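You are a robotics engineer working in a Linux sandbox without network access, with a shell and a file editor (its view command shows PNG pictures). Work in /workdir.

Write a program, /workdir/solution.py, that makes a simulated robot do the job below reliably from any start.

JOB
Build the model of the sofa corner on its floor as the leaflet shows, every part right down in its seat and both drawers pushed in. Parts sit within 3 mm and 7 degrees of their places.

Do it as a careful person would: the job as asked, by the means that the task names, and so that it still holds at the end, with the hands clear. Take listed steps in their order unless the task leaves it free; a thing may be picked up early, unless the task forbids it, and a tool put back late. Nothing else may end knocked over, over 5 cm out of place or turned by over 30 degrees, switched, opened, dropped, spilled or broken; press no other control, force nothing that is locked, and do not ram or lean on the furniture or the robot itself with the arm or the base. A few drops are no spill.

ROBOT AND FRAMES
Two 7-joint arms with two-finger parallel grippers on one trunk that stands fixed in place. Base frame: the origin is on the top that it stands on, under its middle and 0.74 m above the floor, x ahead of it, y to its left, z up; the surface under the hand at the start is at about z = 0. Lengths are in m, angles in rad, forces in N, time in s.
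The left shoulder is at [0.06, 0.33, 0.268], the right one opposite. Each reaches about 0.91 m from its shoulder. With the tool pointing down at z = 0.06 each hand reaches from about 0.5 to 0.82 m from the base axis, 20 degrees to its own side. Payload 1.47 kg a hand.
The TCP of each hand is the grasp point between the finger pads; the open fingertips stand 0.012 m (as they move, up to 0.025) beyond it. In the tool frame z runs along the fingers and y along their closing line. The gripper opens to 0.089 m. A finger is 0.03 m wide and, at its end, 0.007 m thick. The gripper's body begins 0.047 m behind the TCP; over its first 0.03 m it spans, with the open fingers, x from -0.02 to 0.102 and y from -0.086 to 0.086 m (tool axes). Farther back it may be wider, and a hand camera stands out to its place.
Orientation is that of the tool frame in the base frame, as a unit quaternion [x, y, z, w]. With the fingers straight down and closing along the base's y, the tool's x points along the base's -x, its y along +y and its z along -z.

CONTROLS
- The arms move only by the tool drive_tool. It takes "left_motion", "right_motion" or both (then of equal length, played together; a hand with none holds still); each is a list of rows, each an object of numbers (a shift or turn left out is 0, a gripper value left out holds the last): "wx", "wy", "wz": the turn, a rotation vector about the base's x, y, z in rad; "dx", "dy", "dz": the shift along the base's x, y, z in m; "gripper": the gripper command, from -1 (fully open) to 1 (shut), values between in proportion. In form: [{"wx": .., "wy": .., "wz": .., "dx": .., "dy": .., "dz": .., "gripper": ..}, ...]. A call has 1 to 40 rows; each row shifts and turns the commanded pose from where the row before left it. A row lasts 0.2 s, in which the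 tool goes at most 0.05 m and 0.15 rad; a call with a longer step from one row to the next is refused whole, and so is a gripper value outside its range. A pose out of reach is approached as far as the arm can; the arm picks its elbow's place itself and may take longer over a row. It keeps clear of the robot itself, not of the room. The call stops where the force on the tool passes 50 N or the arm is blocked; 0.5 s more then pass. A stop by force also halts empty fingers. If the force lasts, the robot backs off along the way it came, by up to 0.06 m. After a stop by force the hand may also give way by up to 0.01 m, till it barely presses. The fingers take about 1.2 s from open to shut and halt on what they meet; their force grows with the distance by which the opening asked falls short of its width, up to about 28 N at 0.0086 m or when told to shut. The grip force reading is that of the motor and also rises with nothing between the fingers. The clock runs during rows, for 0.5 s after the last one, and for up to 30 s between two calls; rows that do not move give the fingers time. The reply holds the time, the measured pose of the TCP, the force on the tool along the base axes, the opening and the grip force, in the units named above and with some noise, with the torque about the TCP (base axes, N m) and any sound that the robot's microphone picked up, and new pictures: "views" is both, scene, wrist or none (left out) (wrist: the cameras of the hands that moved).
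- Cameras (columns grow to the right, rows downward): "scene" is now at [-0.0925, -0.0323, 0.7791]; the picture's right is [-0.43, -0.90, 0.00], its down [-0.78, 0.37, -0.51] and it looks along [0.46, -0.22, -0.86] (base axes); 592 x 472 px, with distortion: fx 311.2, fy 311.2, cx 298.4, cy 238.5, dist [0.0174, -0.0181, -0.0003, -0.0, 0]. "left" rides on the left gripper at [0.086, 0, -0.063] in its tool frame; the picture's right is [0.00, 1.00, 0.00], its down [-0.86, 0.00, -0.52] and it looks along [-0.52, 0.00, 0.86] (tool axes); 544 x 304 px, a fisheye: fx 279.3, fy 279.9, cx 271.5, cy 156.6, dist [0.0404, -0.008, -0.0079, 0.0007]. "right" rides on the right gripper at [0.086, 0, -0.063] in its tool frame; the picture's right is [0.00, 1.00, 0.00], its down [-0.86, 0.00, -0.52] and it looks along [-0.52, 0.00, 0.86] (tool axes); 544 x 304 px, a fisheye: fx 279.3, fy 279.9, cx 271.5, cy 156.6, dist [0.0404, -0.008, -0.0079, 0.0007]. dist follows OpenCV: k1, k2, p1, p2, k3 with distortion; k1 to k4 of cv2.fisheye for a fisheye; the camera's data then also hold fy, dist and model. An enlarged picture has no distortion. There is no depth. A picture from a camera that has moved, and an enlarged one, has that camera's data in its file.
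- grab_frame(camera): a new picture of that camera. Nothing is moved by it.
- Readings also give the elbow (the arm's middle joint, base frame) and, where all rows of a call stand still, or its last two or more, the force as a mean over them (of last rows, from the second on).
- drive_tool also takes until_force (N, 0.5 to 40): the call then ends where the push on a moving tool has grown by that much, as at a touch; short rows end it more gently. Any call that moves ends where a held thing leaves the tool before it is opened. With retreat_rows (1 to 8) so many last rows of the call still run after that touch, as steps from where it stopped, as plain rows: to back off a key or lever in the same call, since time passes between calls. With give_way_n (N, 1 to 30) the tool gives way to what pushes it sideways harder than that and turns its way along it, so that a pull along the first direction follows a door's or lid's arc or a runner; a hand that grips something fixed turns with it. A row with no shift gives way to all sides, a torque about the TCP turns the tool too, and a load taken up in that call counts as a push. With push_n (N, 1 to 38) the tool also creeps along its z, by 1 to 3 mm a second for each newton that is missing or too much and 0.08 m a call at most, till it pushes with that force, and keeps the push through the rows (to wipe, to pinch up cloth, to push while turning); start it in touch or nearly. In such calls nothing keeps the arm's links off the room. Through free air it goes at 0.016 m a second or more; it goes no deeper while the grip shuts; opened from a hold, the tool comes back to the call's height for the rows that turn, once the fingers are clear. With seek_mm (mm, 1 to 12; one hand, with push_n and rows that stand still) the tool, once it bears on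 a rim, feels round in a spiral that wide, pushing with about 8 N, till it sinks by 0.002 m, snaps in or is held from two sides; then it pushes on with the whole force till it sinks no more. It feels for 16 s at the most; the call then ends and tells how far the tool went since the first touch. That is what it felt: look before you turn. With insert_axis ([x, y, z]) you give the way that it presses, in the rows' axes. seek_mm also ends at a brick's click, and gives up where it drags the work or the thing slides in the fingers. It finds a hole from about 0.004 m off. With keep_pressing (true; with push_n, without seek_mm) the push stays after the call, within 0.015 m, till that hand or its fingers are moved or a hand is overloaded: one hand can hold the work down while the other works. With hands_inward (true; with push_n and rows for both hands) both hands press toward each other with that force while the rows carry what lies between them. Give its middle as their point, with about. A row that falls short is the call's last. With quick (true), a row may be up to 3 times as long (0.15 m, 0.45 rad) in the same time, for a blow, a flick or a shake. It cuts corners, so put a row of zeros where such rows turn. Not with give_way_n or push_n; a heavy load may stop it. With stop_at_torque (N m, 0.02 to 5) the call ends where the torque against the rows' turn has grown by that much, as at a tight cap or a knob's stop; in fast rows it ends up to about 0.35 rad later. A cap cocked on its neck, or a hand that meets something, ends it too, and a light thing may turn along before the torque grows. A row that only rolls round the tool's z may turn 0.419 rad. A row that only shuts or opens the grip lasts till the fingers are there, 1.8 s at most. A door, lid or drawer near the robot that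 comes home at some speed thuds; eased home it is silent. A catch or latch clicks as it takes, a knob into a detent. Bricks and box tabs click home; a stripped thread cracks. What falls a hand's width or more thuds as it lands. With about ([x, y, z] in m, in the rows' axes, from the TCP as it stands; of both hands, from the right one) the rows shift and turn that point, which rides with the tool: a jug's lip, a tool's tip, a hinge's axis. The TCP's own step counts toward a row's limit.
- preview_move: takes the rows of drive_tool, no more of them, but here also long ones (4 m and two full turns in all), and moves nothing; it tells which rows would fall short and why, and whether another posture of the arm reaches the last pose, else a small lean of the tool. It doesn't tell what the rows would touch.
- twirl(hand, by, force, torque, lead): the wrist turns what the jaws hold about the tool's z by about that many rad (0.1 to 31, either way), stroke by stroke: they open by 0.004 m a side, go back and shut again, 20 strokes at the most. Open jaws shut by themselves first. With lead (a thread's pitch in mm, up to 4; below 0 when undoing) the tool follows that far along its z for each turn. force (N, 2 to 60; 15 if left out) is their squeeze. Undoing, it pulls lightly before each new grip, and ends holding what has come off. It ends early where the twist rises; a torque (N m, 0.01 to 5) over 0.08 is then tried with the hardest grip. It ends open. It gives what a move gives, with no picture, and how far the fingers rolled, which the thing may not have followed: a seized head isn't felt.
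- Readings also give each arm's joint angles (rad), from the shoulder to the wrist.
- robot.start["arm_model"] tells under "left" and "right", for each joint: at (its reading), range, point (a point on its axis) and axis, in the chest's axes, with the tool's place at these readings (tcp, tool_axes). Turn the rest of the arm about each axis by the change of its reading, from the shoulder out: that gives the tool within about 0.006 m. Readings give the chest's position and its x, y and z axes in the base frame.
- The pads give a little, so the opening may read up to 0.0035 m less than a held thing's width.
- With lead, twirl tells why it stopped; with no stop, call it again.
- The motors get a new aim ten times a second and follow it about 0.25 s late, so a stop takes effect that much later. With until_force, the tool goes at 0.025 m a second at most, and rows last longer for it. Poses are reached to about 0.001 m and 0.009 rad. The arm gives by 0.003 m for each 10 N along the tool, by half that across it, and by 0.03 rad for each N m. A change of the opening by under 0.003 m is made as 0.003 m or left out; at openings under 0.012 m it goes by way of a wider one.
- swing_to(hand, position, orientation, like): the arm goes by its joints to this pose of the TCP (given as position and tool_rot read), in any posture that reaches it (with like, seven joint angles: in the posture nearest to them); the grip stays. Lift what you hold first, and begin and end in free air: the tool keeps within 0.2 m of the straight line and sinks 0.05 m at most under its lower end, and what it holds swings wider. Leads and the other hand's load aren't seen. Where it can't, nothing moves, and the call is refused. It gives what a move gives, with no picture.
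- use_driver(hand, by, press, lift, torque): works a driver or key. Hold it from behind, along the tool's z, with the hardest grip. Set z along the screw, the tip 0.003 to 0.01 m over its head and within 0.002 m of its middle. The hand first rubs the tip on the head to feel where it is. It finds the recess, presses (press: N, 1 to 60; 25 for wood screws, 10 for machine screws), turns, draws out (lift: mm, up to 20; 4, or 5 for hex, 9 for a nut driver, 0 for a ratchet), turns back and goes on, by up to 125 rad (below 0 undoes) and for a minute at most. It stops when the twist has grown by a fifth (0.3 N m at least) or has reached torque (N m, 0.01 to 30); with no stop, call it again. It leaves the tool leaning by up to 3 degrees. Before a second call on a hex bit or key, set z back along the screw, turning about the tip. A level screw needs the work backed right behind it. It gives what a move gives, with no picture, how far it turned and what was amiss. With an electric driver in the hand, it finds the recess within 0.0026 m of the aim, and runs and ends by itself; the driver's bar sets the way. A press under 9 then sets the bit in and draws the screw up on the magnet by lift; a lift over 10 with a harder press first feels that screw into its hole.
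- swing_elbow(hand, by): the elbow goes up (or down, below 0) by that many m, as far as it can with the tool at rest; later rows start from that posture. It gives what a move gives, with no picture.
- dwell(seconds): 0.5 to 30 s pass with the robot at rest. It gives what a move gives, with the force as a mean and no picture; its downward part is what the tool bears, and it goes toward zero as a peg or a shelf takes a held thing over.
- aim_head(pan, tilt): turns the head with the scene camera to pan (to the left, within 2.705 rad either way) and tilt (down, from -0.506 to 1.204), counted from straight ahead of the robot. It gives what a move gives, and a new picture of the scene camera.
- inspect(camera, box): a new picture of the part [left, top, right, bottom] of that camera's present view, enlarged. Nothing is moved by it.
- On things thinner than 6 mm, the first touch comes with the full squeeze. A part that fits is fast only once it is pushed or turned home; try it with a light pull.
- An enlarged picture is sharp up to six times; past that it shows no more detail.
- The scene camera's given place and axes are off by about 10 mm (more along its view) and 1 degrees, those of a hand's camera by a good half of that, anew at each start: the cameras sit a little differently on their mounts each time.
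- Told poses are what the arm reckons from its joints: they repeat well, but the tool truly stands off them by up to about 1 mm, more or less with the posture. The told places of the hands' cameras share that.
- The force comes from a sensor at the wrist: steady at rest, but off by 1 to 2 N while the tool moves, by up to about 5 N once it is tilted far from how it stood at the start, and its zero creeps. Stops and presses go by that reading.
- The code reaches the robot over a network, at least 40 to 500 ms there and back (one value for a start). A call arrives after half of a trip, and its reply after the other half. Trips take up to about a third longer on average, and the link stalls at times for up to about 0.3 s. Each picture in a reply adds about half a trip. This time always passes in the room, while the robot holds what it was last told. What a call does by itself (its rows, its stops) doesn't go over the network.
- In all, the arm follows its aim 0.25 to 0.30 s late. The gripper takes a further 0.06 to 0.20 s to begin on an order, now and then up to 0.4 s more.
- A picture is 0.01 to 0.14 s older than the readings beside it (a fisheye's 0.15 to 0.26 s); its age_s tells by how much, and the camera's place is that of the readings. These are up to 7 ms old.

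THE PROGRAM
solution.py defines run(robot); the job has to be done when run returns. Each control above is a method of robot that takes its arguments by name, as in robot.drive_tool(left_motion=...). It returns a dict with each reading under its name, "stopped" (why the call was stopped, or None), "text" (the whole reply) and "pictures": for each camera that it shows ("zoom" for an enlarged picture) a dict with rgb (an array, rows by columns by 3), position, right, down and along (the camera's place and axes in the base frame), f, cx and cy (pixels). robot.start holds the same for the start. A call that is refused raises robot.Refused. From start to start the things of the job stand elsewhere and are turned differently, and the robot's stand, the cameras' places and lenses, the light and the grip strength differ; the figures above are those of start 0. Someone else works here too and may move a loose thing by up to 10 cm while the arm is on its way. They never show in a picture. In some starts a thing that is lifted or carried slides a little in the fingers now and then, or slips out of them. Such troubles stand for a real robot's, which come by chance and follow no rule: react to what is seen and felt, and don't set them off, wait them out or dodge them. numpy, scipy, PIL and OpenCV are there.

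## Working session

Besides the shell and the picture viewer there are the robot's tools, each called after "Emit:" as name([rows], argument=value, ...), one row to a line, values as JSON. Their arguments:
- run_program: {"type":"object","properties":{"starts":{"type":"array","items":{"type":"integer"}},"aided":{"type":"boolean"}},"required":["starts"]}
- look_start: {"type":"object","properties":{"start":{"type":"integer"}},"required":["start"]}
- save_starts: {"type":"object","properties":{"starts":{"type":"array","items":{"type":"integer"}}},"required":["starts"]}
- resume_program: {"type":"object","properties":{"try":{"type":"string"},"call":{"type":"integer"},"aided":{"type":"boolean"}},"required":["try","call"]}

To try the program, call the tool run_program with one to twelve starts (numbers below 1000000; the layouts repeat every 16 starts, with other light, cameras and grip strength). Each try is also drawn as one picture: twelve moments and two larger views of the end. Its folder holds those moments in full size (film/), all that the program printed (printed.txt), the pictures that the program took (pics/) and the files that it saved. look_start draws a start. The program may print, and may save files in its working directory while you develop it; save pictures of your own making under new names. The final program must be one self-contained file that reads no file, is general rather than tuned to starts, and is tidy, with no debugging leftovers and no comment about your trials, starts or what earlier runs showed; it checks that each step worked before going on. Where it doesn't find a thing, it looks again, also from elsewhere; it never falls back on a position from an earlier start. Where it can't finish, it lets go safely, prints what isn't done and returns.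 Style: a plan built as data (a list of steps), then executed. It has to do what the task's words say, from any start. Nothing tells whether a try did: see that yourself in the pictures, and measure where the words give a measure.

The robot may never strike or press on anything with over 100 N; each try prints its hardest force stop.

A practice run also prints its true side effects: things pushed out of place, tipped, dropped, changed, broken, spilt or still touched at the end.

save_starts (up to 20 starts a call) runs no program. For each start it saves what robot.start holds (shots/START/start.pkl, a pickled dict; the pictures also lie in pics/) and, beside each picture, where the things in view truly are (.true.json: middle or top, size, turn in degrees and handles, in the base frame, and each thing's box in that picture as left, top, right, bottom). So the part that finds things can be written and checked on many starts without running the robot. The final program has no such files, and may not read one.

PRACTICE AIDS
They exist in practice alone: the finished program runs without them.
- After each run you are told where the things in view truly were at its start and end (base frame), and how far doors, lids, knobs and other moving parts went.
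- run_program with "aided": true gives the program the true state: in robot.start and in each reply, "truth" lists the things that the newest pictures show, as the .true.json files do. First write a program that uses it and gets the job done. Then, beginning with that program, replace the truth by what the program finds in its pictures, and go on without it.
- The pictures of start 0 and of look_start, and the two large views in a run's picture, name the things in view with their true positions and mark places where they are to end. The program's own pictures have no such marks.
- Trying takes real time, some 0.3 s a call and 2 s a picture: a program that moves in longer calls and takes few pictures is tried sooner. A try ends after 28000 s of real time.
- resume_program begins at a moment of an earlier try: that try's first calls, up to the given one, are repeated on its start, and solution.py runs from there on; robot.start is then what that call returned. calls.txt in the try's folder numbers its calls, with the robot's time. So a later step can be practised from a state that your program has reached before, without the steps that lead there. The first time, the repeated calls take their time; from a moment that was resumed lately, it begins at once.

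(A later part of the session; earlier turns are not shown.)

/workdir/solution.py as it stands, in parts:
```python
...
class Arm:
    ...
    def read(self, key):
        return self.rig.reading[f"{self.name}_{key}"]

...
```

```bash
cd /workdir && cat src/j_work.py
```

```text
# ---------------------------------------------------------------------------
# Picking up, carrying and seating
# ---------------------------------------------------------------------------

LIGHT, TOUCH, FIRM = 2.5, 5.0, 12.0     # N: the sofa and the lamp rock under more than a touch
CREEP = 1.2 * MM        # a row's length where a touch is expected
LOW_HOVER = 7 * MM      # how far before the mouth of the seat the last picture is taken
SEATED = 1.5 * MM       # how far short of the end of its way a part may stop
ENTERED = 2.5 * MM      # from this depth on a round part stands in its seat
BOTH_ENDS_IN = 3 * MM   # with no more than this to go, neither end of the window is on the rim of its slot
SAG = 20 * MM           # how far a part may have slid in the fingers unseen
PECKS = np.array([(0, 0), (0, 0), (1.3, 0), (-1.3, 0), (0, 1.1), (0, -1.1)]) * MM
# The window's way into its long slot: one end first, and that against the slot's end while the other comes down.
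HOOKED = [frame((x * MM, 0, z * MM), (0, tip, 0)) for x, z, tip in ((-6, 17.5, 0.05), (-6, 9, 0.05), (1.7, 9, 0.05), (1.7, 3.5, 0))]
NOSED, BORNE = 5.5 * MM, 20 * MM        # how deep a drawer is past the rim of its opening, and where it lies level in it unheld
HIGH, MIDWAY, LOW = 1.1 * MM, 0.5 * MM, -0.1 * MM       # how far over the floor of the opening a drawer enters, goes on, and leaves
SIDEBOARD_HEIGHT = 78 * MM
ROCKED = 3.2 * MM       # how far the sideboard's top goes back at most under a drawer that enters


def fit_held(view, kind, hold, slack, cover, start=(0,) * 6, steps=None, settled=lambda hold: hold):
    """Fit a held part's shifts along the pads, across them and down, and its turns about these; returns the hold and the fit.

    settled sets each hold that is tried right by what else is known of it.
    """
    down = unit(-view.tool[2, :3] * (1, 0, 1))
    axes = frame(turn=np.c_[np.cross((0, 1, 0), down), (0, 1, 0), down]) @ frame((0, 0, 0.015))

    def changed(x):
        return settled(hold @ axes @ inv(axes @ twist(x)))

    search = None if steps is None else (steps, steps.max(0) @ np.repeat((1, 2 * kind.shape.radius), 3) + 2 * MM, 0.6 * MM)
    found = fit([view], kind.shape, lambda v, x: inv(changed(x) @ inv(v.tool) @ v.T), start, np.array(slack) * MM, cover, search, (0.7, 0.4, 0.3))
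    return changed(found.x), found


def refit_held(view, kind, hold, cover):
    """The hold as a picture shows it: as it was, slid down, or also tipped in the fingers; and the fit.

    One picture tells these only roughly, so a change has to be several times its standard error.
    """
    best = fit_held(view, kind, hold, (0.3, 0.4, 0.3, 4, 6, 8), cover)
    notes = [best[1].match]
    is_long = kind.shape.radius > 0.08
    for tips, (give, tip), freedom, times in (((0,), (0.4, 6), 2, 4), ((-0.14, 0, 0.14), (0.6, 70), 4, 2 if is_long else 6)):
        if best[1].match > 0.88:
            break
        steps = grid((0, 1), (0, 1), (4 * MM, 1 * MM), (0, 1), (tip * MM, 0.02), (0, 1))
        moved = max((fit_held(view, kind, hold, (give, 0.4, 5, 5, tip, 8), cover, (0, 0, sag * MM, 0, turn, 0), steps)
                     for sag in (1, 9, 17) for turn in tips), key=lambda pair: pair[1].evidence)
        if moved[1].match > best[1].match + 0.12 and abs(moved[1].x[freedom]) > times * moved[1].spread[freedom]:
            best = moved
        notes += [moved[1].x[[2, 4]] * 1e3, moved[1].match]
    say("held", kind.name, best[1].x * 1e3, *notes)
    return best


def holding(carry):
    return abs(carry.arm.gap - carry.width + 1.5 * MM) < 3.5 * MM


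def check_hold(carry):
    """Note where the carried part is now; raises Lost if it has left the fingers."""
    carry.thing.pose = carry.arm.tool @ inv(carry.hold)
    if not holding(carry) or "left the tool" in (carry.arm.rig.reading["stopped"] or ""):
        say("slip", carry.arm.gap * 1e3, carry.arm.rig.reading["stopped"], carry.thing.middle * 1e3)
        raise Lost(carry.thing, "slipped out of the fingers")


class Blocked(Trouble):
    """A carry can't be done in the way planned."""

    def __init__(self, carry, what, blame):
        super().__init__(f"the {carry.arm.name} hand can't {what} the {carry.thing.kind.name} that way", blame)


class Worker:
    """Does the handling of one part at a time."""

    def __init__(self, room, mover):
        self.room, self.mover = room, mover
        self.carry = None       # the carry under way, from shutting the fingers to opening them

    def free_hand(self):
        """Put back what a hand still holds after a mishap."""
        carry, self.carry = self.carry, None
        if carry and holding(carry):
            check_hold(carry)
            self.put_back(carry)

    def look_at(self, arm, thing):
        """Set the pose of a loose thing right from a picture close by; False if the picture doesn't bear it out."""
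        view = arm.picture(thing.middle, thing.kind.shape.radius + 0.035)
        found, result = refit(thing, [view], self.room.cover([thing]), 8 * MM, 10 * DEG)
        if thing.kind is WINDOW:
            found = refit_end(found, view)
        say("look", thing.kind.name, (found.middle - thing.middle) * 1e3, yaw_of(found.pose @ inv(thing.pose)) / DEG, result.match, result.seen)
        show("look", view, [found])
        if result.match < SURE - 0.1 * min(self.room.times_lost(found), 2):
            return False
        thing.pose = found.pose
        return True

    def approach(self, carry):
        try:
            arrived = self.mover.visit(carry.arm, raised(carry.grasp, carry.look), carry.opening)
        except Trouble as trouble:
            print(f"On the way to the {carry.thing.kind.name}: {trouble}.")
            arrived = False
        if not arrived:
            raise Blocked(carry, "reach", carry.stances[:1])

    def pick(self, carry):
        """Take hold of the part from above it; its hold in the carry is then the measured one."""
        arm, thing, planned = carry.arm, carry.thing, carry.grasp
        if not self.look_at(arm, thing):
            raise Lost(thing, "is not where it was seen", carry.stances[:1])
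        gaps = carry.width, carry.opening
        for other in self.room.loose():
            if other is not thing and hand_room(carry.grasp[None], gaps, other.blocks)[0] < 6 * MM:
                self.look_at(arm, other)
        change = step_between(planned, carry.grasp)
        if norm(change[:3]) > 0.012 or norm(change[3:]) > 0.25 or hand_room(carry.grasp[None], gaps, self.room.blocks([thing]))[0] < 1 * MM:
            raise Trouble(f"the {thing.kind.name} needs another grasp")
        if not arm.can_follow([raised(carry.grasp, carry.look - 0.012), carry.grasp]):
            raise Blocked(carry, "reach", carry.stances[:1])
        arm.drive(raised(carry.grasp, carry.look - 0.012), rest=0)
        if arm.drive(carry.grasp, pace=0.005, until_force=TOUCH) and norm(step_between(carry.grasp, arm.tool)[:3]) > 1.5 * MM:
            say("stopped", step_between(carry.grasp, arm.tool) * 1e3, arm.force, arm.read("ft_torque"))
            arm.drive(raised(carry.grasp, carry.look))
            raise Lost(thing, "could not be reached without a touch", carry.stances[:1])
        thing.pose, carry.spin = thing.pose @ carry.spin, np.eye(4)
        self.grip(carry)

    def shove(self, carry):
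        """Bear on the part's top or on the ground behind it with the shut fingers, and move them along."""
        arm, start, end = carry.arm, carry.grasp, carry.landing @ carry.hold
        if not arm.can_follow([start, end]):
            raise Blocked(carry, "reach", carry.stances[:1])
        arm.drive(raised(start, 0.01), pace=0.02, rest=0, until_force=TOUCH)
        if arm.drive(raised(start, -0.01), pace=2 * MM, rest=0, until_force=3.0):
            arm.drive(shifted(arm.aim, end[:3, 3] - start[:3, 3]), pace=3 * MM, push_n=5)
            carry.thing.pose = carry.landing
        arm.drive(raised(arm.aim, carry.look), pace=0.015)

    def grip(self, carry):
        """Shut the fingers, which square and centre the part, and measure where along the pads it sits."""
        arm, thing = carry.arm, carry.thing
        arm.set_gap(0.0)
        view = arm.picture(thing.middle, thing.kind.shape.radius + 0.008)
        off = step_between(np.eye(4), inv(thing.pose @ carry.hold) @ view.tool)
        expected = carry.hold @ twist(off * (1, 0, 1, 0, 1, 0) - (0, np.median(arm.centres), 0, 0, 0, 0))
        steps = grid((2.5 * MM, 0.5 * MM), (0.5 * MM, 0.5 * MM), *[(0, 1)] * 4)
        hold, result = fit_held(view, thing.kind, expected, (1.5, 0.4, 0.3, 3, 4, 6), self.room.cover([thing]), steps=steps)
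        say("grip", arm.gap * 1e3, carry.width * 1e3, result.x * 1e3, np.median(arm.centres) * 1e3, result.match, result.seen)
        show("grip", view, [Thing(thing.kind, view.tool @ inv(hold))])
        if not holding(carry) or (result.seen >= 0.15 and result.match < 0.45):
            self.let_go(arm, min(max(carry.opening, arm.gap + 8 * MM), OPEN), carry.look * UP)
            raise Lost(thing, "could not be gripped", carry.stances[:1])
        if result.match > 0.85 and result.spread[1] < 0.2 * MM:
            arm.centres.append(np.median(arm.centres) + result.x[1])
        carry.hold = hold if result.seen >= 0.15 else expected
        thing.pose = carry.origin = view.tool @ inv(carry.hold)
        self.carry = carry

    def let_go(self, arm, gap, away):
        arm.set_gap(gap)
        self.carry = None
        arm.drive(shifted(arm.aim, away), pace=0.015)

    def transport(self, carry, pose):
        """Carry the part to a pose; False if there is no way."""
        try:
            arrived = self.mover.go(carry.arm, pose @ carry.hold, carry.width, (carry.thing, inv(carry.hold)))
        except Trouble as trouble:
            print(f"On the way with the {carry.thing.kind.name}: {trouble}.")
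            arrived = False
        check_hold(carry)
        return arrived

    def bring(self, carry):
        """Carry the part to just before its landing."""
        stances = carry.stances
        if not carry.lined_up and not self.transport(carry, shifted(carry.landing, carry.standoff)):
            raise Blocked(carry, "carry", stances)

    def put_back(self, carry):
        """Stand the part where it was taken from or, if there is no way there, on what is under it."""
        if norm(carry.thing.pose[:3, 3] - carry.origin[:3, 3]) < 3 * MM or self.transport(carry, raised(carry.origin, SAG + 5 * MM)):
            self.set_down(carry, carry.origin, carry.opening)
        else:
            self.set_down(carry, raised(carry.thing.pose, -carry.thing.corners[:, 2].min()), carry.opening)
            raise Lost(carry.thing, "had to be left on the way")

    def set_down(self, carry, pose, release):
        """Lower the carried part from above a pose till it touches, and let go."""
        arm, thing = carry.arm, carry.thing
        view = arm.picture(thing.middle, thing.kind.shape.radius + 0.03)
        carry.hold, result = refit_held(view, thing.kind, carry.hold, ())
        goal, leeway = pose @ carry.hold, 4 * MM if result.match > FAIR else SAG
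        if arm.aim[2, 3] < goal[2, 3] + leeway or not arm.drive(raised(goal, leeway), pace=0.005, until_force=TOUCH):
            arm.drive(raised(goal, -leeway), pace=CREEP, rest=0, until_force=LIGHT)
        check_hold(carry)
        say("set down", step_between(goal, arm.tool) * 1e3)
        thing.pose = pose
        self.let_go(arm, release, 0.04 * UP)
        if result.match < SURE or abs(result.x[4]) > 0.04:
            raise Lost(thing, "may have toppled")

    def sight(self, view, thing, carrier):
        """The carrier's pose as this view shows it, where the camera's own errors are those for the part."""
        floor = self.room.floor
        error, result = floor_error(view, floor.pose, self.room.cover([floor]))
        seen = error @ floor.pose
        say("floor", result.x * 1e3, result.spread[:3] * 1e3, result.match, result.seen)
        if carrier is not floor:
            cover = [(shape, error @ pose) for shape, pose in self.room.cover([carrier, thing])] + [(thing.kind.shape, thing.pose)]
            slack = np.array([1.5, 1.5, 0.4, 2, 2, 1e-3 if carrier.kind.turns == ROUND else 10]) * MM
            seen, result = fit_near(view, carrier.kind.shape, error @ carrier.pose, slack, cover)
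            say("carrier", result.x * 1e3, result.spread[:3] * 1e3, result.match, result.seen)
            if result.seen > 0.1 and result.match < 0.55:
                raise Disturbed(f"the {carrier.kind.name} doesn't look as it did")
        return seen

    def sight_held(self, carry):
        """A picture of the carried part and its seat, by which the hold is set right."""
        arm, thing = carry.arm, carry.thing
        check_hold(carry)
        view = arm.picture(carry.landing[:3, 3], 0.11)
        carry.hold, result = refit_held(view, thing.kind, carry.hold, self.room.cover([thing]))
        thing.pose = view.tool @ inv(carry.hold)
        show("seat", view, [thing])
        if result.seen > 0.1 and result.match < FAIR:
            raise Trouble(f"the {thing.kind.name} has shifted in the fingers", carry.stances[1:])
        return view

    def sight_seat(self, carry, carrier):
        """The tool frame at which the held part is in its seat, from a picture of both."""
        return self.sight(self.sight_held(carry), carry.thing, carrier) @ inv(carrier.pose) @ carry.landing @ carry.hold

    def peck(self, carry, carrier, depth):
        """Lower the carried part into its seat, trying a little to each side if need be; False if it doesn't go in.

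        A round part sinks home by itself once it has entered. It tips in the fingers when dragged, so only flat ones feel for the seat.
        """
        arm, goal = carry.arm, self.sight_seat(carry, carrier)
        if carry.standoff[2] > depth + LOW_HOVER + 6 * MM:
            arm.drive(raised(goal, carry.standoff[2] - 3 * MM), rest=0)
            arm.drive(raised(goal, depth + LOW_HOVER), pace=0.005, rest=2, until_force=TOUCH)
            goal = self.sight_seat(carry, carrier)
        is_round, hooked, firm = carry.thing.kind.turns == ROUND, carry.thing.kind is WINDOW, carrier.kind is FLOOR
        sideways = unit(np.cross(UP, goal[:3, 1]))
        force = TOUCH if not firm else FIRM if is_round else (TOUCH + FIRM) / 2
        for count, aside in enumerate(PECKS):
            aim = shifted(goal, aside @ [sideways, np.cross(sideways, UP)])
            above, *way = aim @ inv(carry.hold) @ HOOKED @ carry.hold if hooked else [raised(aim, depth + 2.5 * MM)]
            arm.drive(raised(above, 3.5 * MM), above, pace=0.005, until_force=force)
            check_hold(carry)
            stopped = arm.drive([*way, raised(aim, (-1.5 if firm else -3) * MM)], pace=CREEP, rest=0, until_force=force)
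            check_hold(carry)
            short = arm.tool[2, 3] - goal[2, 3]
            say("insert", bool(stopped), "short", short * 1e3, "off", step_between(goal, arm.tool) * 1e3, arm.force)
            if count and firm and not (is_round or hooked) and short > SEATED:
                arm.play([{}] * 2, push_n=10, seek_mm=3, insert_axis=[0, 0, -1])
                check_hold(carry)
                short = arm.tool[2, 3] - goal[2, 3]
                say("seek", step_between(goal, arm.tool) * 1e3, arm.rig.reading["stopped"])
            if short < (depth - ENTERED if is_round else BOTH_ENDS_IN if hooked else SEATED):
                return True
            arm.drive(raised(arm.aim, max(depth - short, 0) + LOW_HOVER), pace=0.004, rest=2)
            goal = self.sight_seat(carry, carrier)
        return False

    def lower_in(self, carry, carrier, depth):
        """Stand the carried part in its seat, and let go."""
        try:
            if not self.peck(carry, carrier, depth):
                carry.thing.doubt = True
                raise Disturbed(f"the {carry.thing.kind.name} doesn't go into its seat", carry.stances[1:])
        except Trouble:
            carry.arm.drive(raised(carry.landing, carry.standoff[2] + 5 * MM) @ carry.hold, pace=0.01)
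            raise
        self.let_go(carry.arm, carry.release, 0.012 * UP)

    def sight_top(self, view, sideboard):
        """The sideboard's pose as the outline of its top shows it from close above, or None."""
        steps = grid((2.5 * MM, 0.5 * MM), (7 * MM, 0.5 * MM), *[(0, 1)] * 3, (0.01, 0.01))
        cover = [(thing.kind.shape, thing.pose) for thing in self.room.of(VASE)]
        result = fit([view], SIDEBOARD_TOP, lambda v, x: inv(v.T) @ sideboard.pose @ twist(x), np.zeros(6),
                     np.array([1.5, 4, 0.1, 0.5, 0.5, 10]) * MM, cover, (steps, 9 * MM, 0.4 * MM), (0.7, 0.4, 0.4))
        say("top", result.x * 1e3, result.match, result.seen)
        show("top", view, [Thing(SIDEBOARD, sideboard.pose @ twist(result.x))])
        return sideboard.pose @ twist(result.x) if result.match > 0.5 else None

    def feel_hold(self, carry, sideboard):
        """Set the hold on a drawer right by a touch on the free half of the sideboard's top, and its tilt by a picture.

        Returns the picture if it bears the touch out.
        """
        arm, start, top = carry.arm, carry.arm.aim, sideboard.pose @ frame((-24 * MM, -5.5 * MM, SIDEBOARD_HEIGHT))
        over = raised(top @ carry.hold, 10 * MM)
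        up, sideways = (axis * (axis @ (over - start)[:3, 3]) for axis in (UP, top[:3, 0]))
        corners = [shifted(start, up), shifted(start, up + sideways)]
        arm.drive(*corners, over, rest=0)
        touched = arm.drive(raised(top @ carry.hold, -4 * MM), pace=CREEP, rest=0, until_force=LIGHT)
        touch = arm.tool
        arm.drive(over, *corners[::-1], start, rest=2)
        check_hold(carry)
        if not touched:
            raise Disturbed("the sideboard's top is not to be felt")

        def settled(hold):
            return raised(hold, Thing(DRAWER, touch @ inv(hold)).corners[:, 2].min() - top[2, 3])

        say("touch", (settled(carry.hold) - carry.hold)[2, 3] * 1e3)
        view = arm.picture(carry.landing[:3, 3], 0.11)
        steps = grid((1 * MM, 0.5 * MM), *[(0, 1)] * 3, (0.06, 0.01), (0, 1))
        carry.hold, result = fit_held(view, DRAWER, carry.hold, (1, 0.4, 0.1, 4, 40, 8), self.room.cover([carry.thing]), steps=steps, settled=settled)
        say("tilt", result.x * 1e3, result.spread[4] * 1e3, result.match)
        show("tilt", view, [Thing(DRAWER, view.tool @ inv(carry.hold))])
        return view if result.match > SURE or result.seen < 0.1 else None

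    def nose_in(self, carry, sideboard, entry):
        """Bring the end of a held drawer into its opening; returns the tool frame at which the drawer is home.

        The sideboard is light enough to go along with a drawer that rubs in it. It then tips clear
        of one that enters a little high, and of one that leaves a little low.
        """
        arm, way = carry.arm, unit(entry)
        for aside in np.outer((0, 0, 0.7 * MM, -0.7 * MM), np.cross(way, UP)):
            self.sight_held(carry)
            view = self.feel_hold(carry, sideboard)
            if view is None:
                continue
            before = self.sight_top(view, sideboard)
            if before is None:
                break
            mouth = shifted(before @ inv(sideboard.pose) @ carry.landing @ carry.hold, aside - entry)
            arm.drive(shifted(mouth, HIGH * UP - 8 * MM * way), shifted(mouth, HIGH * UP - 3 * MM * way))
            stopped = arm.drive(shifted(mouth, HIGH * UP + NOSED * way), pace=CREEP, rest=2, until_force=LIGHT)
            check_hold(carry)
            after = self.sight_top(arm.picture(carry.landing[:3, 3], 0.11), sideboard)
            say("nose", bool(stopped), step_between(mouth, arm.tool) * 1e3, arm.force, after is not None and step_between(before, after)[:3] @ way * 1e3)
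            if not stopped and after is not None and step_between(before, after)[:3] @ way < ROCKED:
                return shifted(mouth, entry)
            back = (arm.tool[:3, 3] - mouth[:3, 3]) @ way - 1.2 * MM
            arm.drive([shifted(mouth, LOW * UP + back * way), shifted(mouth, LOW * UP - 0.012 * way)], pace=2 * MM, rest=2)
        raise Disturbed("the drawer doesn't go into the sideboard", carry.stances[1:])

    def slide_in(self, carry, sideboard, entry):
        """Slide a drawer in till it rests in the sideboard, let go, and push it home by its knob with the shut fingers.

        If it droops, the fingers lift the knob as they begin to push.
        """
        arm, way, home = carry.arm, unit(entry), carry.landing @ carry.hold
        if (home[:3, 3] - arm.tool[:3, 3]) @ way > norm(entry):
            home = self.nose_in(carry, sideboard, entry)
            stopped = arm.drive([shifted(home, share * BORNE * way - entry + MIDWAY * UP) for share in (0.5, 1)], pace=CREEP, until_force=LIGHT)
            say("borne", bool(stopped), step_between(home, arm.tool) * 1e3, arm.force)
        backs = np.arange(0, 40, 0.5) * MM
        clear = hand_room(np.array([frame((0, -back, 0)) @ carry.hold for back in backs]), [0.0], DRAWER.blocks) > 0
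        behind, ahead = backs[clear.argmax()], (home[:3, 3] - arm.tool[:3, 3]) @ way
        self.let_go(arm, carry.release, -(behind + 4 * MM) * way)
        arm.set_gap(0.0)
        push = [shifted(arm.aim, 4 * MM * way), *(shifted(home, (past - behind) * way + MIDWAY * UP) for past in (-0.6 * ahead, 1 * MM))]
        stopped = arm.drive(push, pace=2 * MM, until_force=LIGHT)
        say("pushed", bool(stopped), behind * 1e3, step_between(home, arm.tool) * 1e3, arm.force)
        arm.drive(shifted(arm.aim, -0.012 * way), rest=0)

    def seat(self, carry, carrier, entry):
        """Put the carried part home and let go; its pose is then the one that a last picture shows."""
        arm, thing = carry.arm, carry.thing
        if is_level(entry):
            self.slide_in(carry, carrier, entry)
        else:
            self.lower_in(carry, carrier, norm(entry))
        thing.pose = carry.landing
        arm.drive(raised(arm.aim, 0.04), rest=2)
        view = arm.picture(thing.middle, max(thing.kind.shape.radius + 0.03, 0.09))
        error = self.sight(view, thing, self.room.floor) @ inv(self.room.floor.pose)
        cover = [(shape, error @ pose) for shape, pose in self.room.cover([thing])]
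        slack = np.array([2, 2, 1, 20, 20, 1e-3 if thing.kind.turns == ROUND else 20]) * MM
        pose, result = fit_freely(view, thing.kind.seated_shape, error @ carry.landing, slack, (1.5, 1, 0.6, 0.4), cover)
        say("after", result.x * 1e3, result.match, result.seen)
        show("after", view, [Thing(thing.kind, pose)])
        if result.match < SURE or result.seen < 0.1 or norm(result.x[:3]) > 2 * MM:
            raise Lost(thing, "is not clearly seen in its seat")
        thing.pose = inv(error) @ pose
```

```bash
cd /workdir && cat dev/x10.py && cat dev/x7.py && python dev/build.py dev/x7.py dev/x10.py && python -c "import ast;ast.parse(open('solution.py').read())" && cat src/k_plan.py
```

```text
# deliberate drops
DROPS=dict(p=0.4,window=0.0,rng=None,done=set())
_bring=Worker.bring
def bring(self,carry):
    b=BUILDER[0]; arm=carry.arm; step=CURRENT[0]
    if DROPS['rng'] is None: DROPS['rng']=np.random.default_rng(int(b.rig.robot.start['pictures']['scene']['rgb'].sum()))
    rng=DROPS['rng']; p=DROPS.get(carry.thing.kind.name,DROPS['p'])
    if step in DROPS['done'] or rng.random()>p:
        DROPS['done'].add(step); return _bring(self,carry)
    DROPS['done'].add(step)
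    load=(carry.thing,inv(carry.hold)); goal=shifted(carry.landing,carry.standoff)@carry.hold
    path=next((p for p,_ in self.mover.routes(arm,arm.aim,arm.q,goal,carry.width,load)[:6] if arm.can_follow(p[1:])),None)
    if path is None: return _bring(self,carry)
    if rng.random()<0.4:
        k=int(rng.integers(10,30)); arm.drive(path[:7],path[6:k],rest=0); how=f'across {k}'
    else:
        arm.drive(raised(arm.aim,rng.uniform(0.06,0.11)),rest=0); how='lift'
    obst=self.mover.obstacles(arm,[carry.thing])
    for _ in range(8):
        a=rng.uniform(0,6.28); ang=rng.uniform(0.1,0.7)
        T=frame(arm.aim[:3,3],Rotation.from_rotvec(ang*np.array([np.cos(a),np.sin(a),0])).as_matrix()@arm.aim[:3,:3])
        if clearance(carried(T,hand_blocks(OPEN)),obst)>0.012 and clearance(carried(T@load[1],carry.thing.kind.bulk),obst)>0.004 and self.mover.line(arm,arm.aim,arm.q,T) is not None and arm.can_follow([T]):
            arm.drive(T,rest=0); how+=f' tilt {ang/DEG:.0f}'; break
    arm.set_gap(min(carry.width+0.03,OPEN)); arm.play([{}]*3)
    say('DROP',carry.thing.kind.name,how); print('DROP',step,how)
    check_hold(carry)
Worker.bring=bring
CURRENT=[None]
_attempt=Builder.attempt
class Skipped: pass
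def attempt(self,step):
    CURRENT[0]=step.name
    needs={BASE:[LEG],TOP:[TRESTLE]}.get(step.kind,[])+[step.carrier]
    if any(s.kind in needs and isinstance(self.done.get(s.name),Skipped) for s in PLAN): self.done[step.name]=Skipped(); return
    try: _attempt(self,step)
    except Unfinished as e:
        print('GAVE UP',step.name,e); say('GAVEUP',step.name,e); self.room.sought.clear(); self.done[step.name]=Skipped()
        try: self.worker.free_hand()
        except Trouble: pass
Builder.attempt=attempt
import pickle,time,base64,zlib
LOG=[]
np.set_printoptions(precision=2,suppress=True,linewidth=170)
OUT=open('log.txt','w')
def say(*a):
    OUT.write(' '.join(f'{x:.2f}' if isinstance(x,float) else str(x) for x in a)+'\n'); OUT.flush()
SHOTS=[0]; TRUTH=[None]; BUILDER=[None]
def show(tag,view,things):
    im=view.rgb[...,::-1].copy()
    for t in things:
        e=Edges(view,t.kind.shape,inv(view.T)@t.pose,0.001)
        for p,k in zip(e.pixels,e.kind): cv2.circle(im,tuple(map(int,np.round(p))),1,[(0,0,255),(255,0,0),(0,255,0)][k],-1)
    SHOTS[0]+=1; name=f's{SHOTS[0]:03d}_{tag}_{things[0].kind.name.replace(" ","") if things else ""}'
    cv2.imwrite(name+'.jpg',im[::-1,::-1])
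    pickle.dump(dict(view=dict({n:x for n,x in view.__dict__.items() if n not in('cover','_smooth')},cover=[([s.corners for s in sh.solids],P) for sh,P in view.cover]),
        things=[(t.kind.name,t.pose) for t in things],room=[(t.kind.name,t.pose) for t in ROOM[0].things],state=state_of(BUILDER[0])),open(name+'.pkl','wb'))
ROOM=[None]
T0=time.time()
def clock(): return round(time.time()-T0)
def describe(c):
    def tilt(T): return np.copysign(np.arccos(np.clip(-T[2,2],-1,1)),T[2,0])/DEG
    return f'{c.arm.name[0].upper()} {c.thing.kind.name} from {(c.thing.middle*1e3).round()} w{c.width*1e3:.0f} t{tilt(c.grasp):.0f}/{tilt(c.landing@c.hold):.0f} m{(c.opening-c.width)*500:.0f}/{(c.release-c.width)*500:.0f} h{(apply(c.hold,(0,0,fingertip(c.width)))*1e3).round().astype(int).tolist()} so{norm(c.standoff)*1e3:.0f}'
def finish(b):
    fl=b.room.floor
    b.rig.turn_head(float(np.arctan2(fl.middle[1],0.45)),HEAD_TILT); v=b.rig.picture(fl.middle+0.03*UP,4)
    cv2.imwrite('final.jpg',v.rgb[...,::-1])
    pickle.dump([(t.kind.name,t.pose,t.seated) for t in b.room.things],open('room.pkl','wb'))
    say('floor pose',fl.pose[:3,3]*1e3,yaw_of(fl.pose)/DEG); print(clock(),'s')
def state_of(b):
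    R=b.room
    return dict(things=[(t.kind.name,t.pose,t.seated,t.doubt,t.fallen) for t in R.things],fixtures=R.fixtures,bounds=R.bounds,wall=R.wall,sides=R.sides,
        done={n:R.things.index(t) for n,t in b.done.items() if t in R.things},lost=[R.things.index(t) for t in R.sought if t in R.things],
        arms=[(a.fix,a.table_tint,a.offsets[:40],a.mount,a.parked) for a in b.rig.arms],centres=[a.centres for a in b.rig.arms],head=(b.rig.head_fix,b.rig.table_tint),time=b.rig.reading['time_s'],truth=TRUTH[0],arm_model=b.rig.robot.start['arm_model'])
def restore(b,s):
    kinds={k.name:k for k in list(globals().values()) if isinstance(k,Kind)}; R=b.room
    R.things[:]=[Thing(kinds[k],*more) for k,*more in s['things']]
    R.fixtures,R.bounds,R.wall,R.sides=s['fixtures'],s['bounds'],s['wall'],s['sides']
    b.done={n:R.things[i] for n,i in s['done'].items()}; R.sought=[R.things[i] for i in s['lost']]
    for a,x in zip(b.rig.arms,s['arms']): a.fix,a.table_tint,a.offsets,a.mount,a.parked=x
    b.rig.head_fix,b.rig.table_tint=s['head']
    for a,x in zip(b.rig.arms,s.get('centres',())): a.centres=x
def mark(b,step):
    BUILDER[0]=b; t=b.rig.reading['time_s']
    say('==',step.name,'t',t,clock())
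    if b.worker.carry is None: pickle.dump(state_of(b),open(f'state_{t:.1f}.pkl','wb'))
_call=Rig.call
def call(self,control,**a):
    r=_call(self,control,**a)
    if r.get('truth'): TRUTH[0]=r['truth']
    return r
Rig.call=call
_ready=Builder.get_ready
def get_ready(self):
    BUILDER[0]=self
    if 'STATE' in globals(): restore(self,pickle.loads(zlib.decompress(base64.b64decode(STATE))))
    else: _ready(self)
Builder.get_ready=get_ready
class Proxy:
    def __init__(s,robot):
        s.r=robot; s.start=dict(robot.start); s.start['arm_model']=pickle.loads(zlib.decompress(base64.b64decode(STATE)))['arm_model']
        s.start['pictures']={c:robot.grab_frame(camera=c)['pictures'][c] for c in ('scene','left','right')}
        s.start.update({k:v for k,v in robot.dwell(seconds=0.5).items() if k!='pictures'})
    def __getattr__(s,n): return getattr(s.r,n)
_init=Builder.__init__
Builder.__init__=lambda self,robot:_init(self,Proxy(robot) if 'STATE' in globals() else robot)
2836 lines


# ---------------------------------------------------------------------------
# The plan, in the leaflet's order
# ---------------------------------------------------------------------------

@dataclass(eq=False)
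class Step:
    name: str
    kind: Kind
    carrier: Kind           # the part that holds the seat
    seat: tuple             # where the part's origin ends, in the carrier's frame (mm)
    travel: tuple           # its way from the mouth of the seat to the end (mm)


INTO_FLOOR, ONTO_PINS = (0, 0, -10), (0, 0, -7.8)
PLAN = [
    Step("rear left leg", LEG, FLOOR, (-66, 17, 20), INTO_FLOOR),
    Step("rear right leg", LEG, FLOOR, (66, 17, 20), INTO_FLOOR),
    Step("front left leg", LEG, FLOOR, (-66, -17, 20), INTO_FLOOR),
    Step("front right leg", LEG, FLOOR, (66, -17, 20), INTO_FLOOR),
    Step("sofa base", BASE, FLOOR, (0, 0, 52), (0, 0, -6.6)),
    Step("left seat pad", PAD, BASE, (-32.7, -8.2, 16), ONTO_PINS),
    Step("right seat pad", PAD, BASE, (32.7, -8.2, 16), ONTO_PINS),
    Step("sofa back", BACK, BASE, (0, 21.2, 16), ONTO_PINS),
    Step("left armrest", ARMREST, BASE, (-75.2, -8.2, 16), ONTO_PINS),
    Step("right armrest", ARMREST, BASE, (75.2, -8.2, 16), ONTO_PINS),
    Step("left trestle", TRESTLE, FLOOR, (-32, -94, 20), INTO_FLOOR),
    Step("right trestle", TRESTLE, FLOOR, (32, -94, 20), INTO_FLOOR),
    Step("table top", TOP, FLOOR, (0, -94, 62), (0, 0, -8.6)),
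    Step("lamp stand", STAND, FLOOR, (-120, 22, 20), INTO_FLOOR),
    Step("lampshade", SHADE, STAND, (0, 0, 100), (0, 0, -12)),
    Step("sideboard", SIDEBOARD, FLOOR, (152, 26, 20), INTO_FLOOR),
    Step("vase", VASE, SIDEBOARD, (26, 0, 70.4), (0, 0, -7)),
    Step("left drawer", DRAWER, SIDEBOARD, (-24, -8.2, 46.6), (0, 35.8, 0)),
    Step("right drawer", DRAWER, SIDEBOARD, (24, -8.2, 46.6), (0, 35.8, 0)),
    Step("window", WINDOW, FLOOR, (0, 66, 20), INTO_FLOOR),
]

ATTEMPTS = 26           # looks and carries for one step
WATCHFUL = 6            # in so many of them, other loose parts are also checked on the way


class Unfinished(Exception):
    """A step can't be done."""


class Builder:
    """Works through the plan."""

    def __init__(self, robot):
        self.rig = Rig(robot)
        self.room = Room(self.rig)
        self.mover = Mover(self.rig, self.room)
        self.surveyor = Surveyor(self.rig, self.room, self.mover)
        self.planner = Planner(self.room, self.mover)
        self.worker = Worker(self.room, self.mover)
        self.done = {}          # for each step that is done, the part in its seat
        self.attempts = collections.Counter()
        self.handled = False    # whether a part has been handled since the model was last looked over
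        self.shaken = False     # whether something may have knocked the model since then

    def get_ready(self):
        self.surveyor.find_floor()
        self.surveyor.calibrate_hands()
        self.surveyor.calibrate_head()
        self.surveyor.find_leaflet()
        self.surveyor.survey()

    @property
    def undone(self):
        return [step for step in PLAN if step.name not in self.done]

    def target(self, step):
        carrier = self.room.of(step.carrier)[0].pose
        return Target(carrier @ frame(np.array(step.seat) * MM), step.kind.turns, carrier[:3, :3] @ np.array(step.travel) * MM)

    def open_steps(self, kind):
        """The steps not yet done for parts of this kind whose seats are there to be filled."""
        return [step for step in self.undone if step.kind is kind
                and (step.carrier is FLOOR or any(thing.seated for thing in self.room.of(step.carrier)))]

    def fetch(self, carry, watchful):
        """Pick a part up and bring it to just before its landing."""
        self.worker.approach(carry)
        for thing in self.surveyor.absent([self.surveyor.hand_view(carry.arm)]) if watchful else ():
            raise Lost(thing, "has been moved")
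        self.worker.pick(carry)
        self.worker.bring(carry)

    def advance(self, step, watchful):
        """Take a part to the seat, or make it easier to take there."""
        if not self.room.loose(step.kind):
            self.surveyor.take_stock()
        parts, target = self.room.loose(step.kind), self.target(step)
        if not parts:
            raise Unfinished(f"no {step.kind.name} is to be seen")
        for thing in parts:
            if thing.doubt:
                self.surveyor.settle_doubt(thing)
        self.handled = True
        carry = self.planner.choose(parts, target)
        say(carry and carry.purpose, carry and describe(carry), "to", carry and carry.landing[:3, 3] * 1e3, carry and carry.landing[2, :3])
        if not carry:
            self.planner.begin(bold=True)
            raise Lost(parts[0], "can't be taken as it was seen")
        if carry.purpose == "shove":
            self.worker.approach(carry)
            self.worker.shove(carry)
            self.room.sought.append(carry.thing)
            return
        self.fetch(carry, watchful)
        if carry.purpose == "seat":
            self.worker.seat(carry, self.room.of(step.carrier)[0], target.entry)
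            self.note_seated(carry.thing)
        else:
            self.worker.set_down(carry, carry.landing, carry.release)

    def note_seated(self, thing):
        """Count the step as done in whose seat the thing stands, if there is one."""
        for step in self.open_steps(thing.kind):
            pose = in_place(thing, self.target(step))
            if pose is not None:
                thing.pose, thing.seated, self.done[step.name] = pose, True, thing

    def recover(self, lost):
        """Find a part again, in a seat near where it was lost or elsewhere."""
        seats = [self.target(step) for step in self.open_steps(lost.kind)]
        self.surveyor.look_again(lost, min(seats, key=lambda seat: norm(seat.pose[:3, 3] - lost.pose[:3, 3]), default=None))
        for thing in self.room.loose(lost.kind):
            self.note_seated(thing)

    def review(self):
        """Look the model over, and take the parts that seem to have left their seats off the list of what is done."""
        gone = self.surveyor.unseated()
        self.handled = self.shaken = False
        for step in reversed(PLAN):
            if self.done.get(step.name) in gone:
                print(f"{step.name}: it needs a closer look.")
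                self.done[step.name].seated = False
                self.room.sought.append(self.done.pop(step.name))

    def attempt(self, step):
        """Do the next thing that is needed for this step."""
        self.attempts[step.name] += 1
        if self.attempts[step.name] > ATTEMPTS:
            raise Unfinished(f"the {step.name} could not be put in its seat")
        mark(self, step)
        try:
            self.worker.free_hand()
            if self.room.sought:
                self.recover(self.room.sought[-1])
            elif self.shaken and self.done:
                self.review()
            else:
                self.advance(step, self.attempts[step.name] <= WATCHFUL)
        except Trouble as trouble:
            print(f"{step.name}: {trouble}.")
            say("TROUBLE", trouble)
            self.planner.failures += trouble.blame
            self.shaken |= isinstance(trouble, Disturbed)
            if isinstance(trouble, Lost):
                self.shaken |= self.room.floor.lies_under(trouble.thing.middle, 0.1)
                self.room.sought.append(trouble.thing)

    def build(self):
        """Work on the first step that isn't done, till a last look bears out that all are."""
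        self.get_ready()
        while self.undone:
            step = self.undone[0]
            self.planner.begin()
            if step.kind in self.surveyor.missing():
                self.room.sought.append(Thing(step.kind, self.target(step).pose))
            while self.undone[:1] == [step]:
                self.attempt(step)
            if self.handled and not self.undone:
                self.review()

    def withdraw(self):
        """Put down what is held, and take both hands away from the work."""
        for action in (self.worker.free_hand, self.mover.park_both):
            try:
                action()
            except Trouble as trouble:
                print(f"While withdrawing: {trouble}.")


def run(robot):
    builder = Builder(robot)
    ROOM[0] = builder.room
    try:
        builder.build()
    except Exception as trouble:        # whatever the cause, the hands are still to be freed
        print(f"Stopped: {trouble}.")
    builder.withdraw()
    finish(builder)
    undone = ", ".join(step.name for step in builder.undone)
    print(f"Not done: {undone}." if undone else "The model is built.")
```

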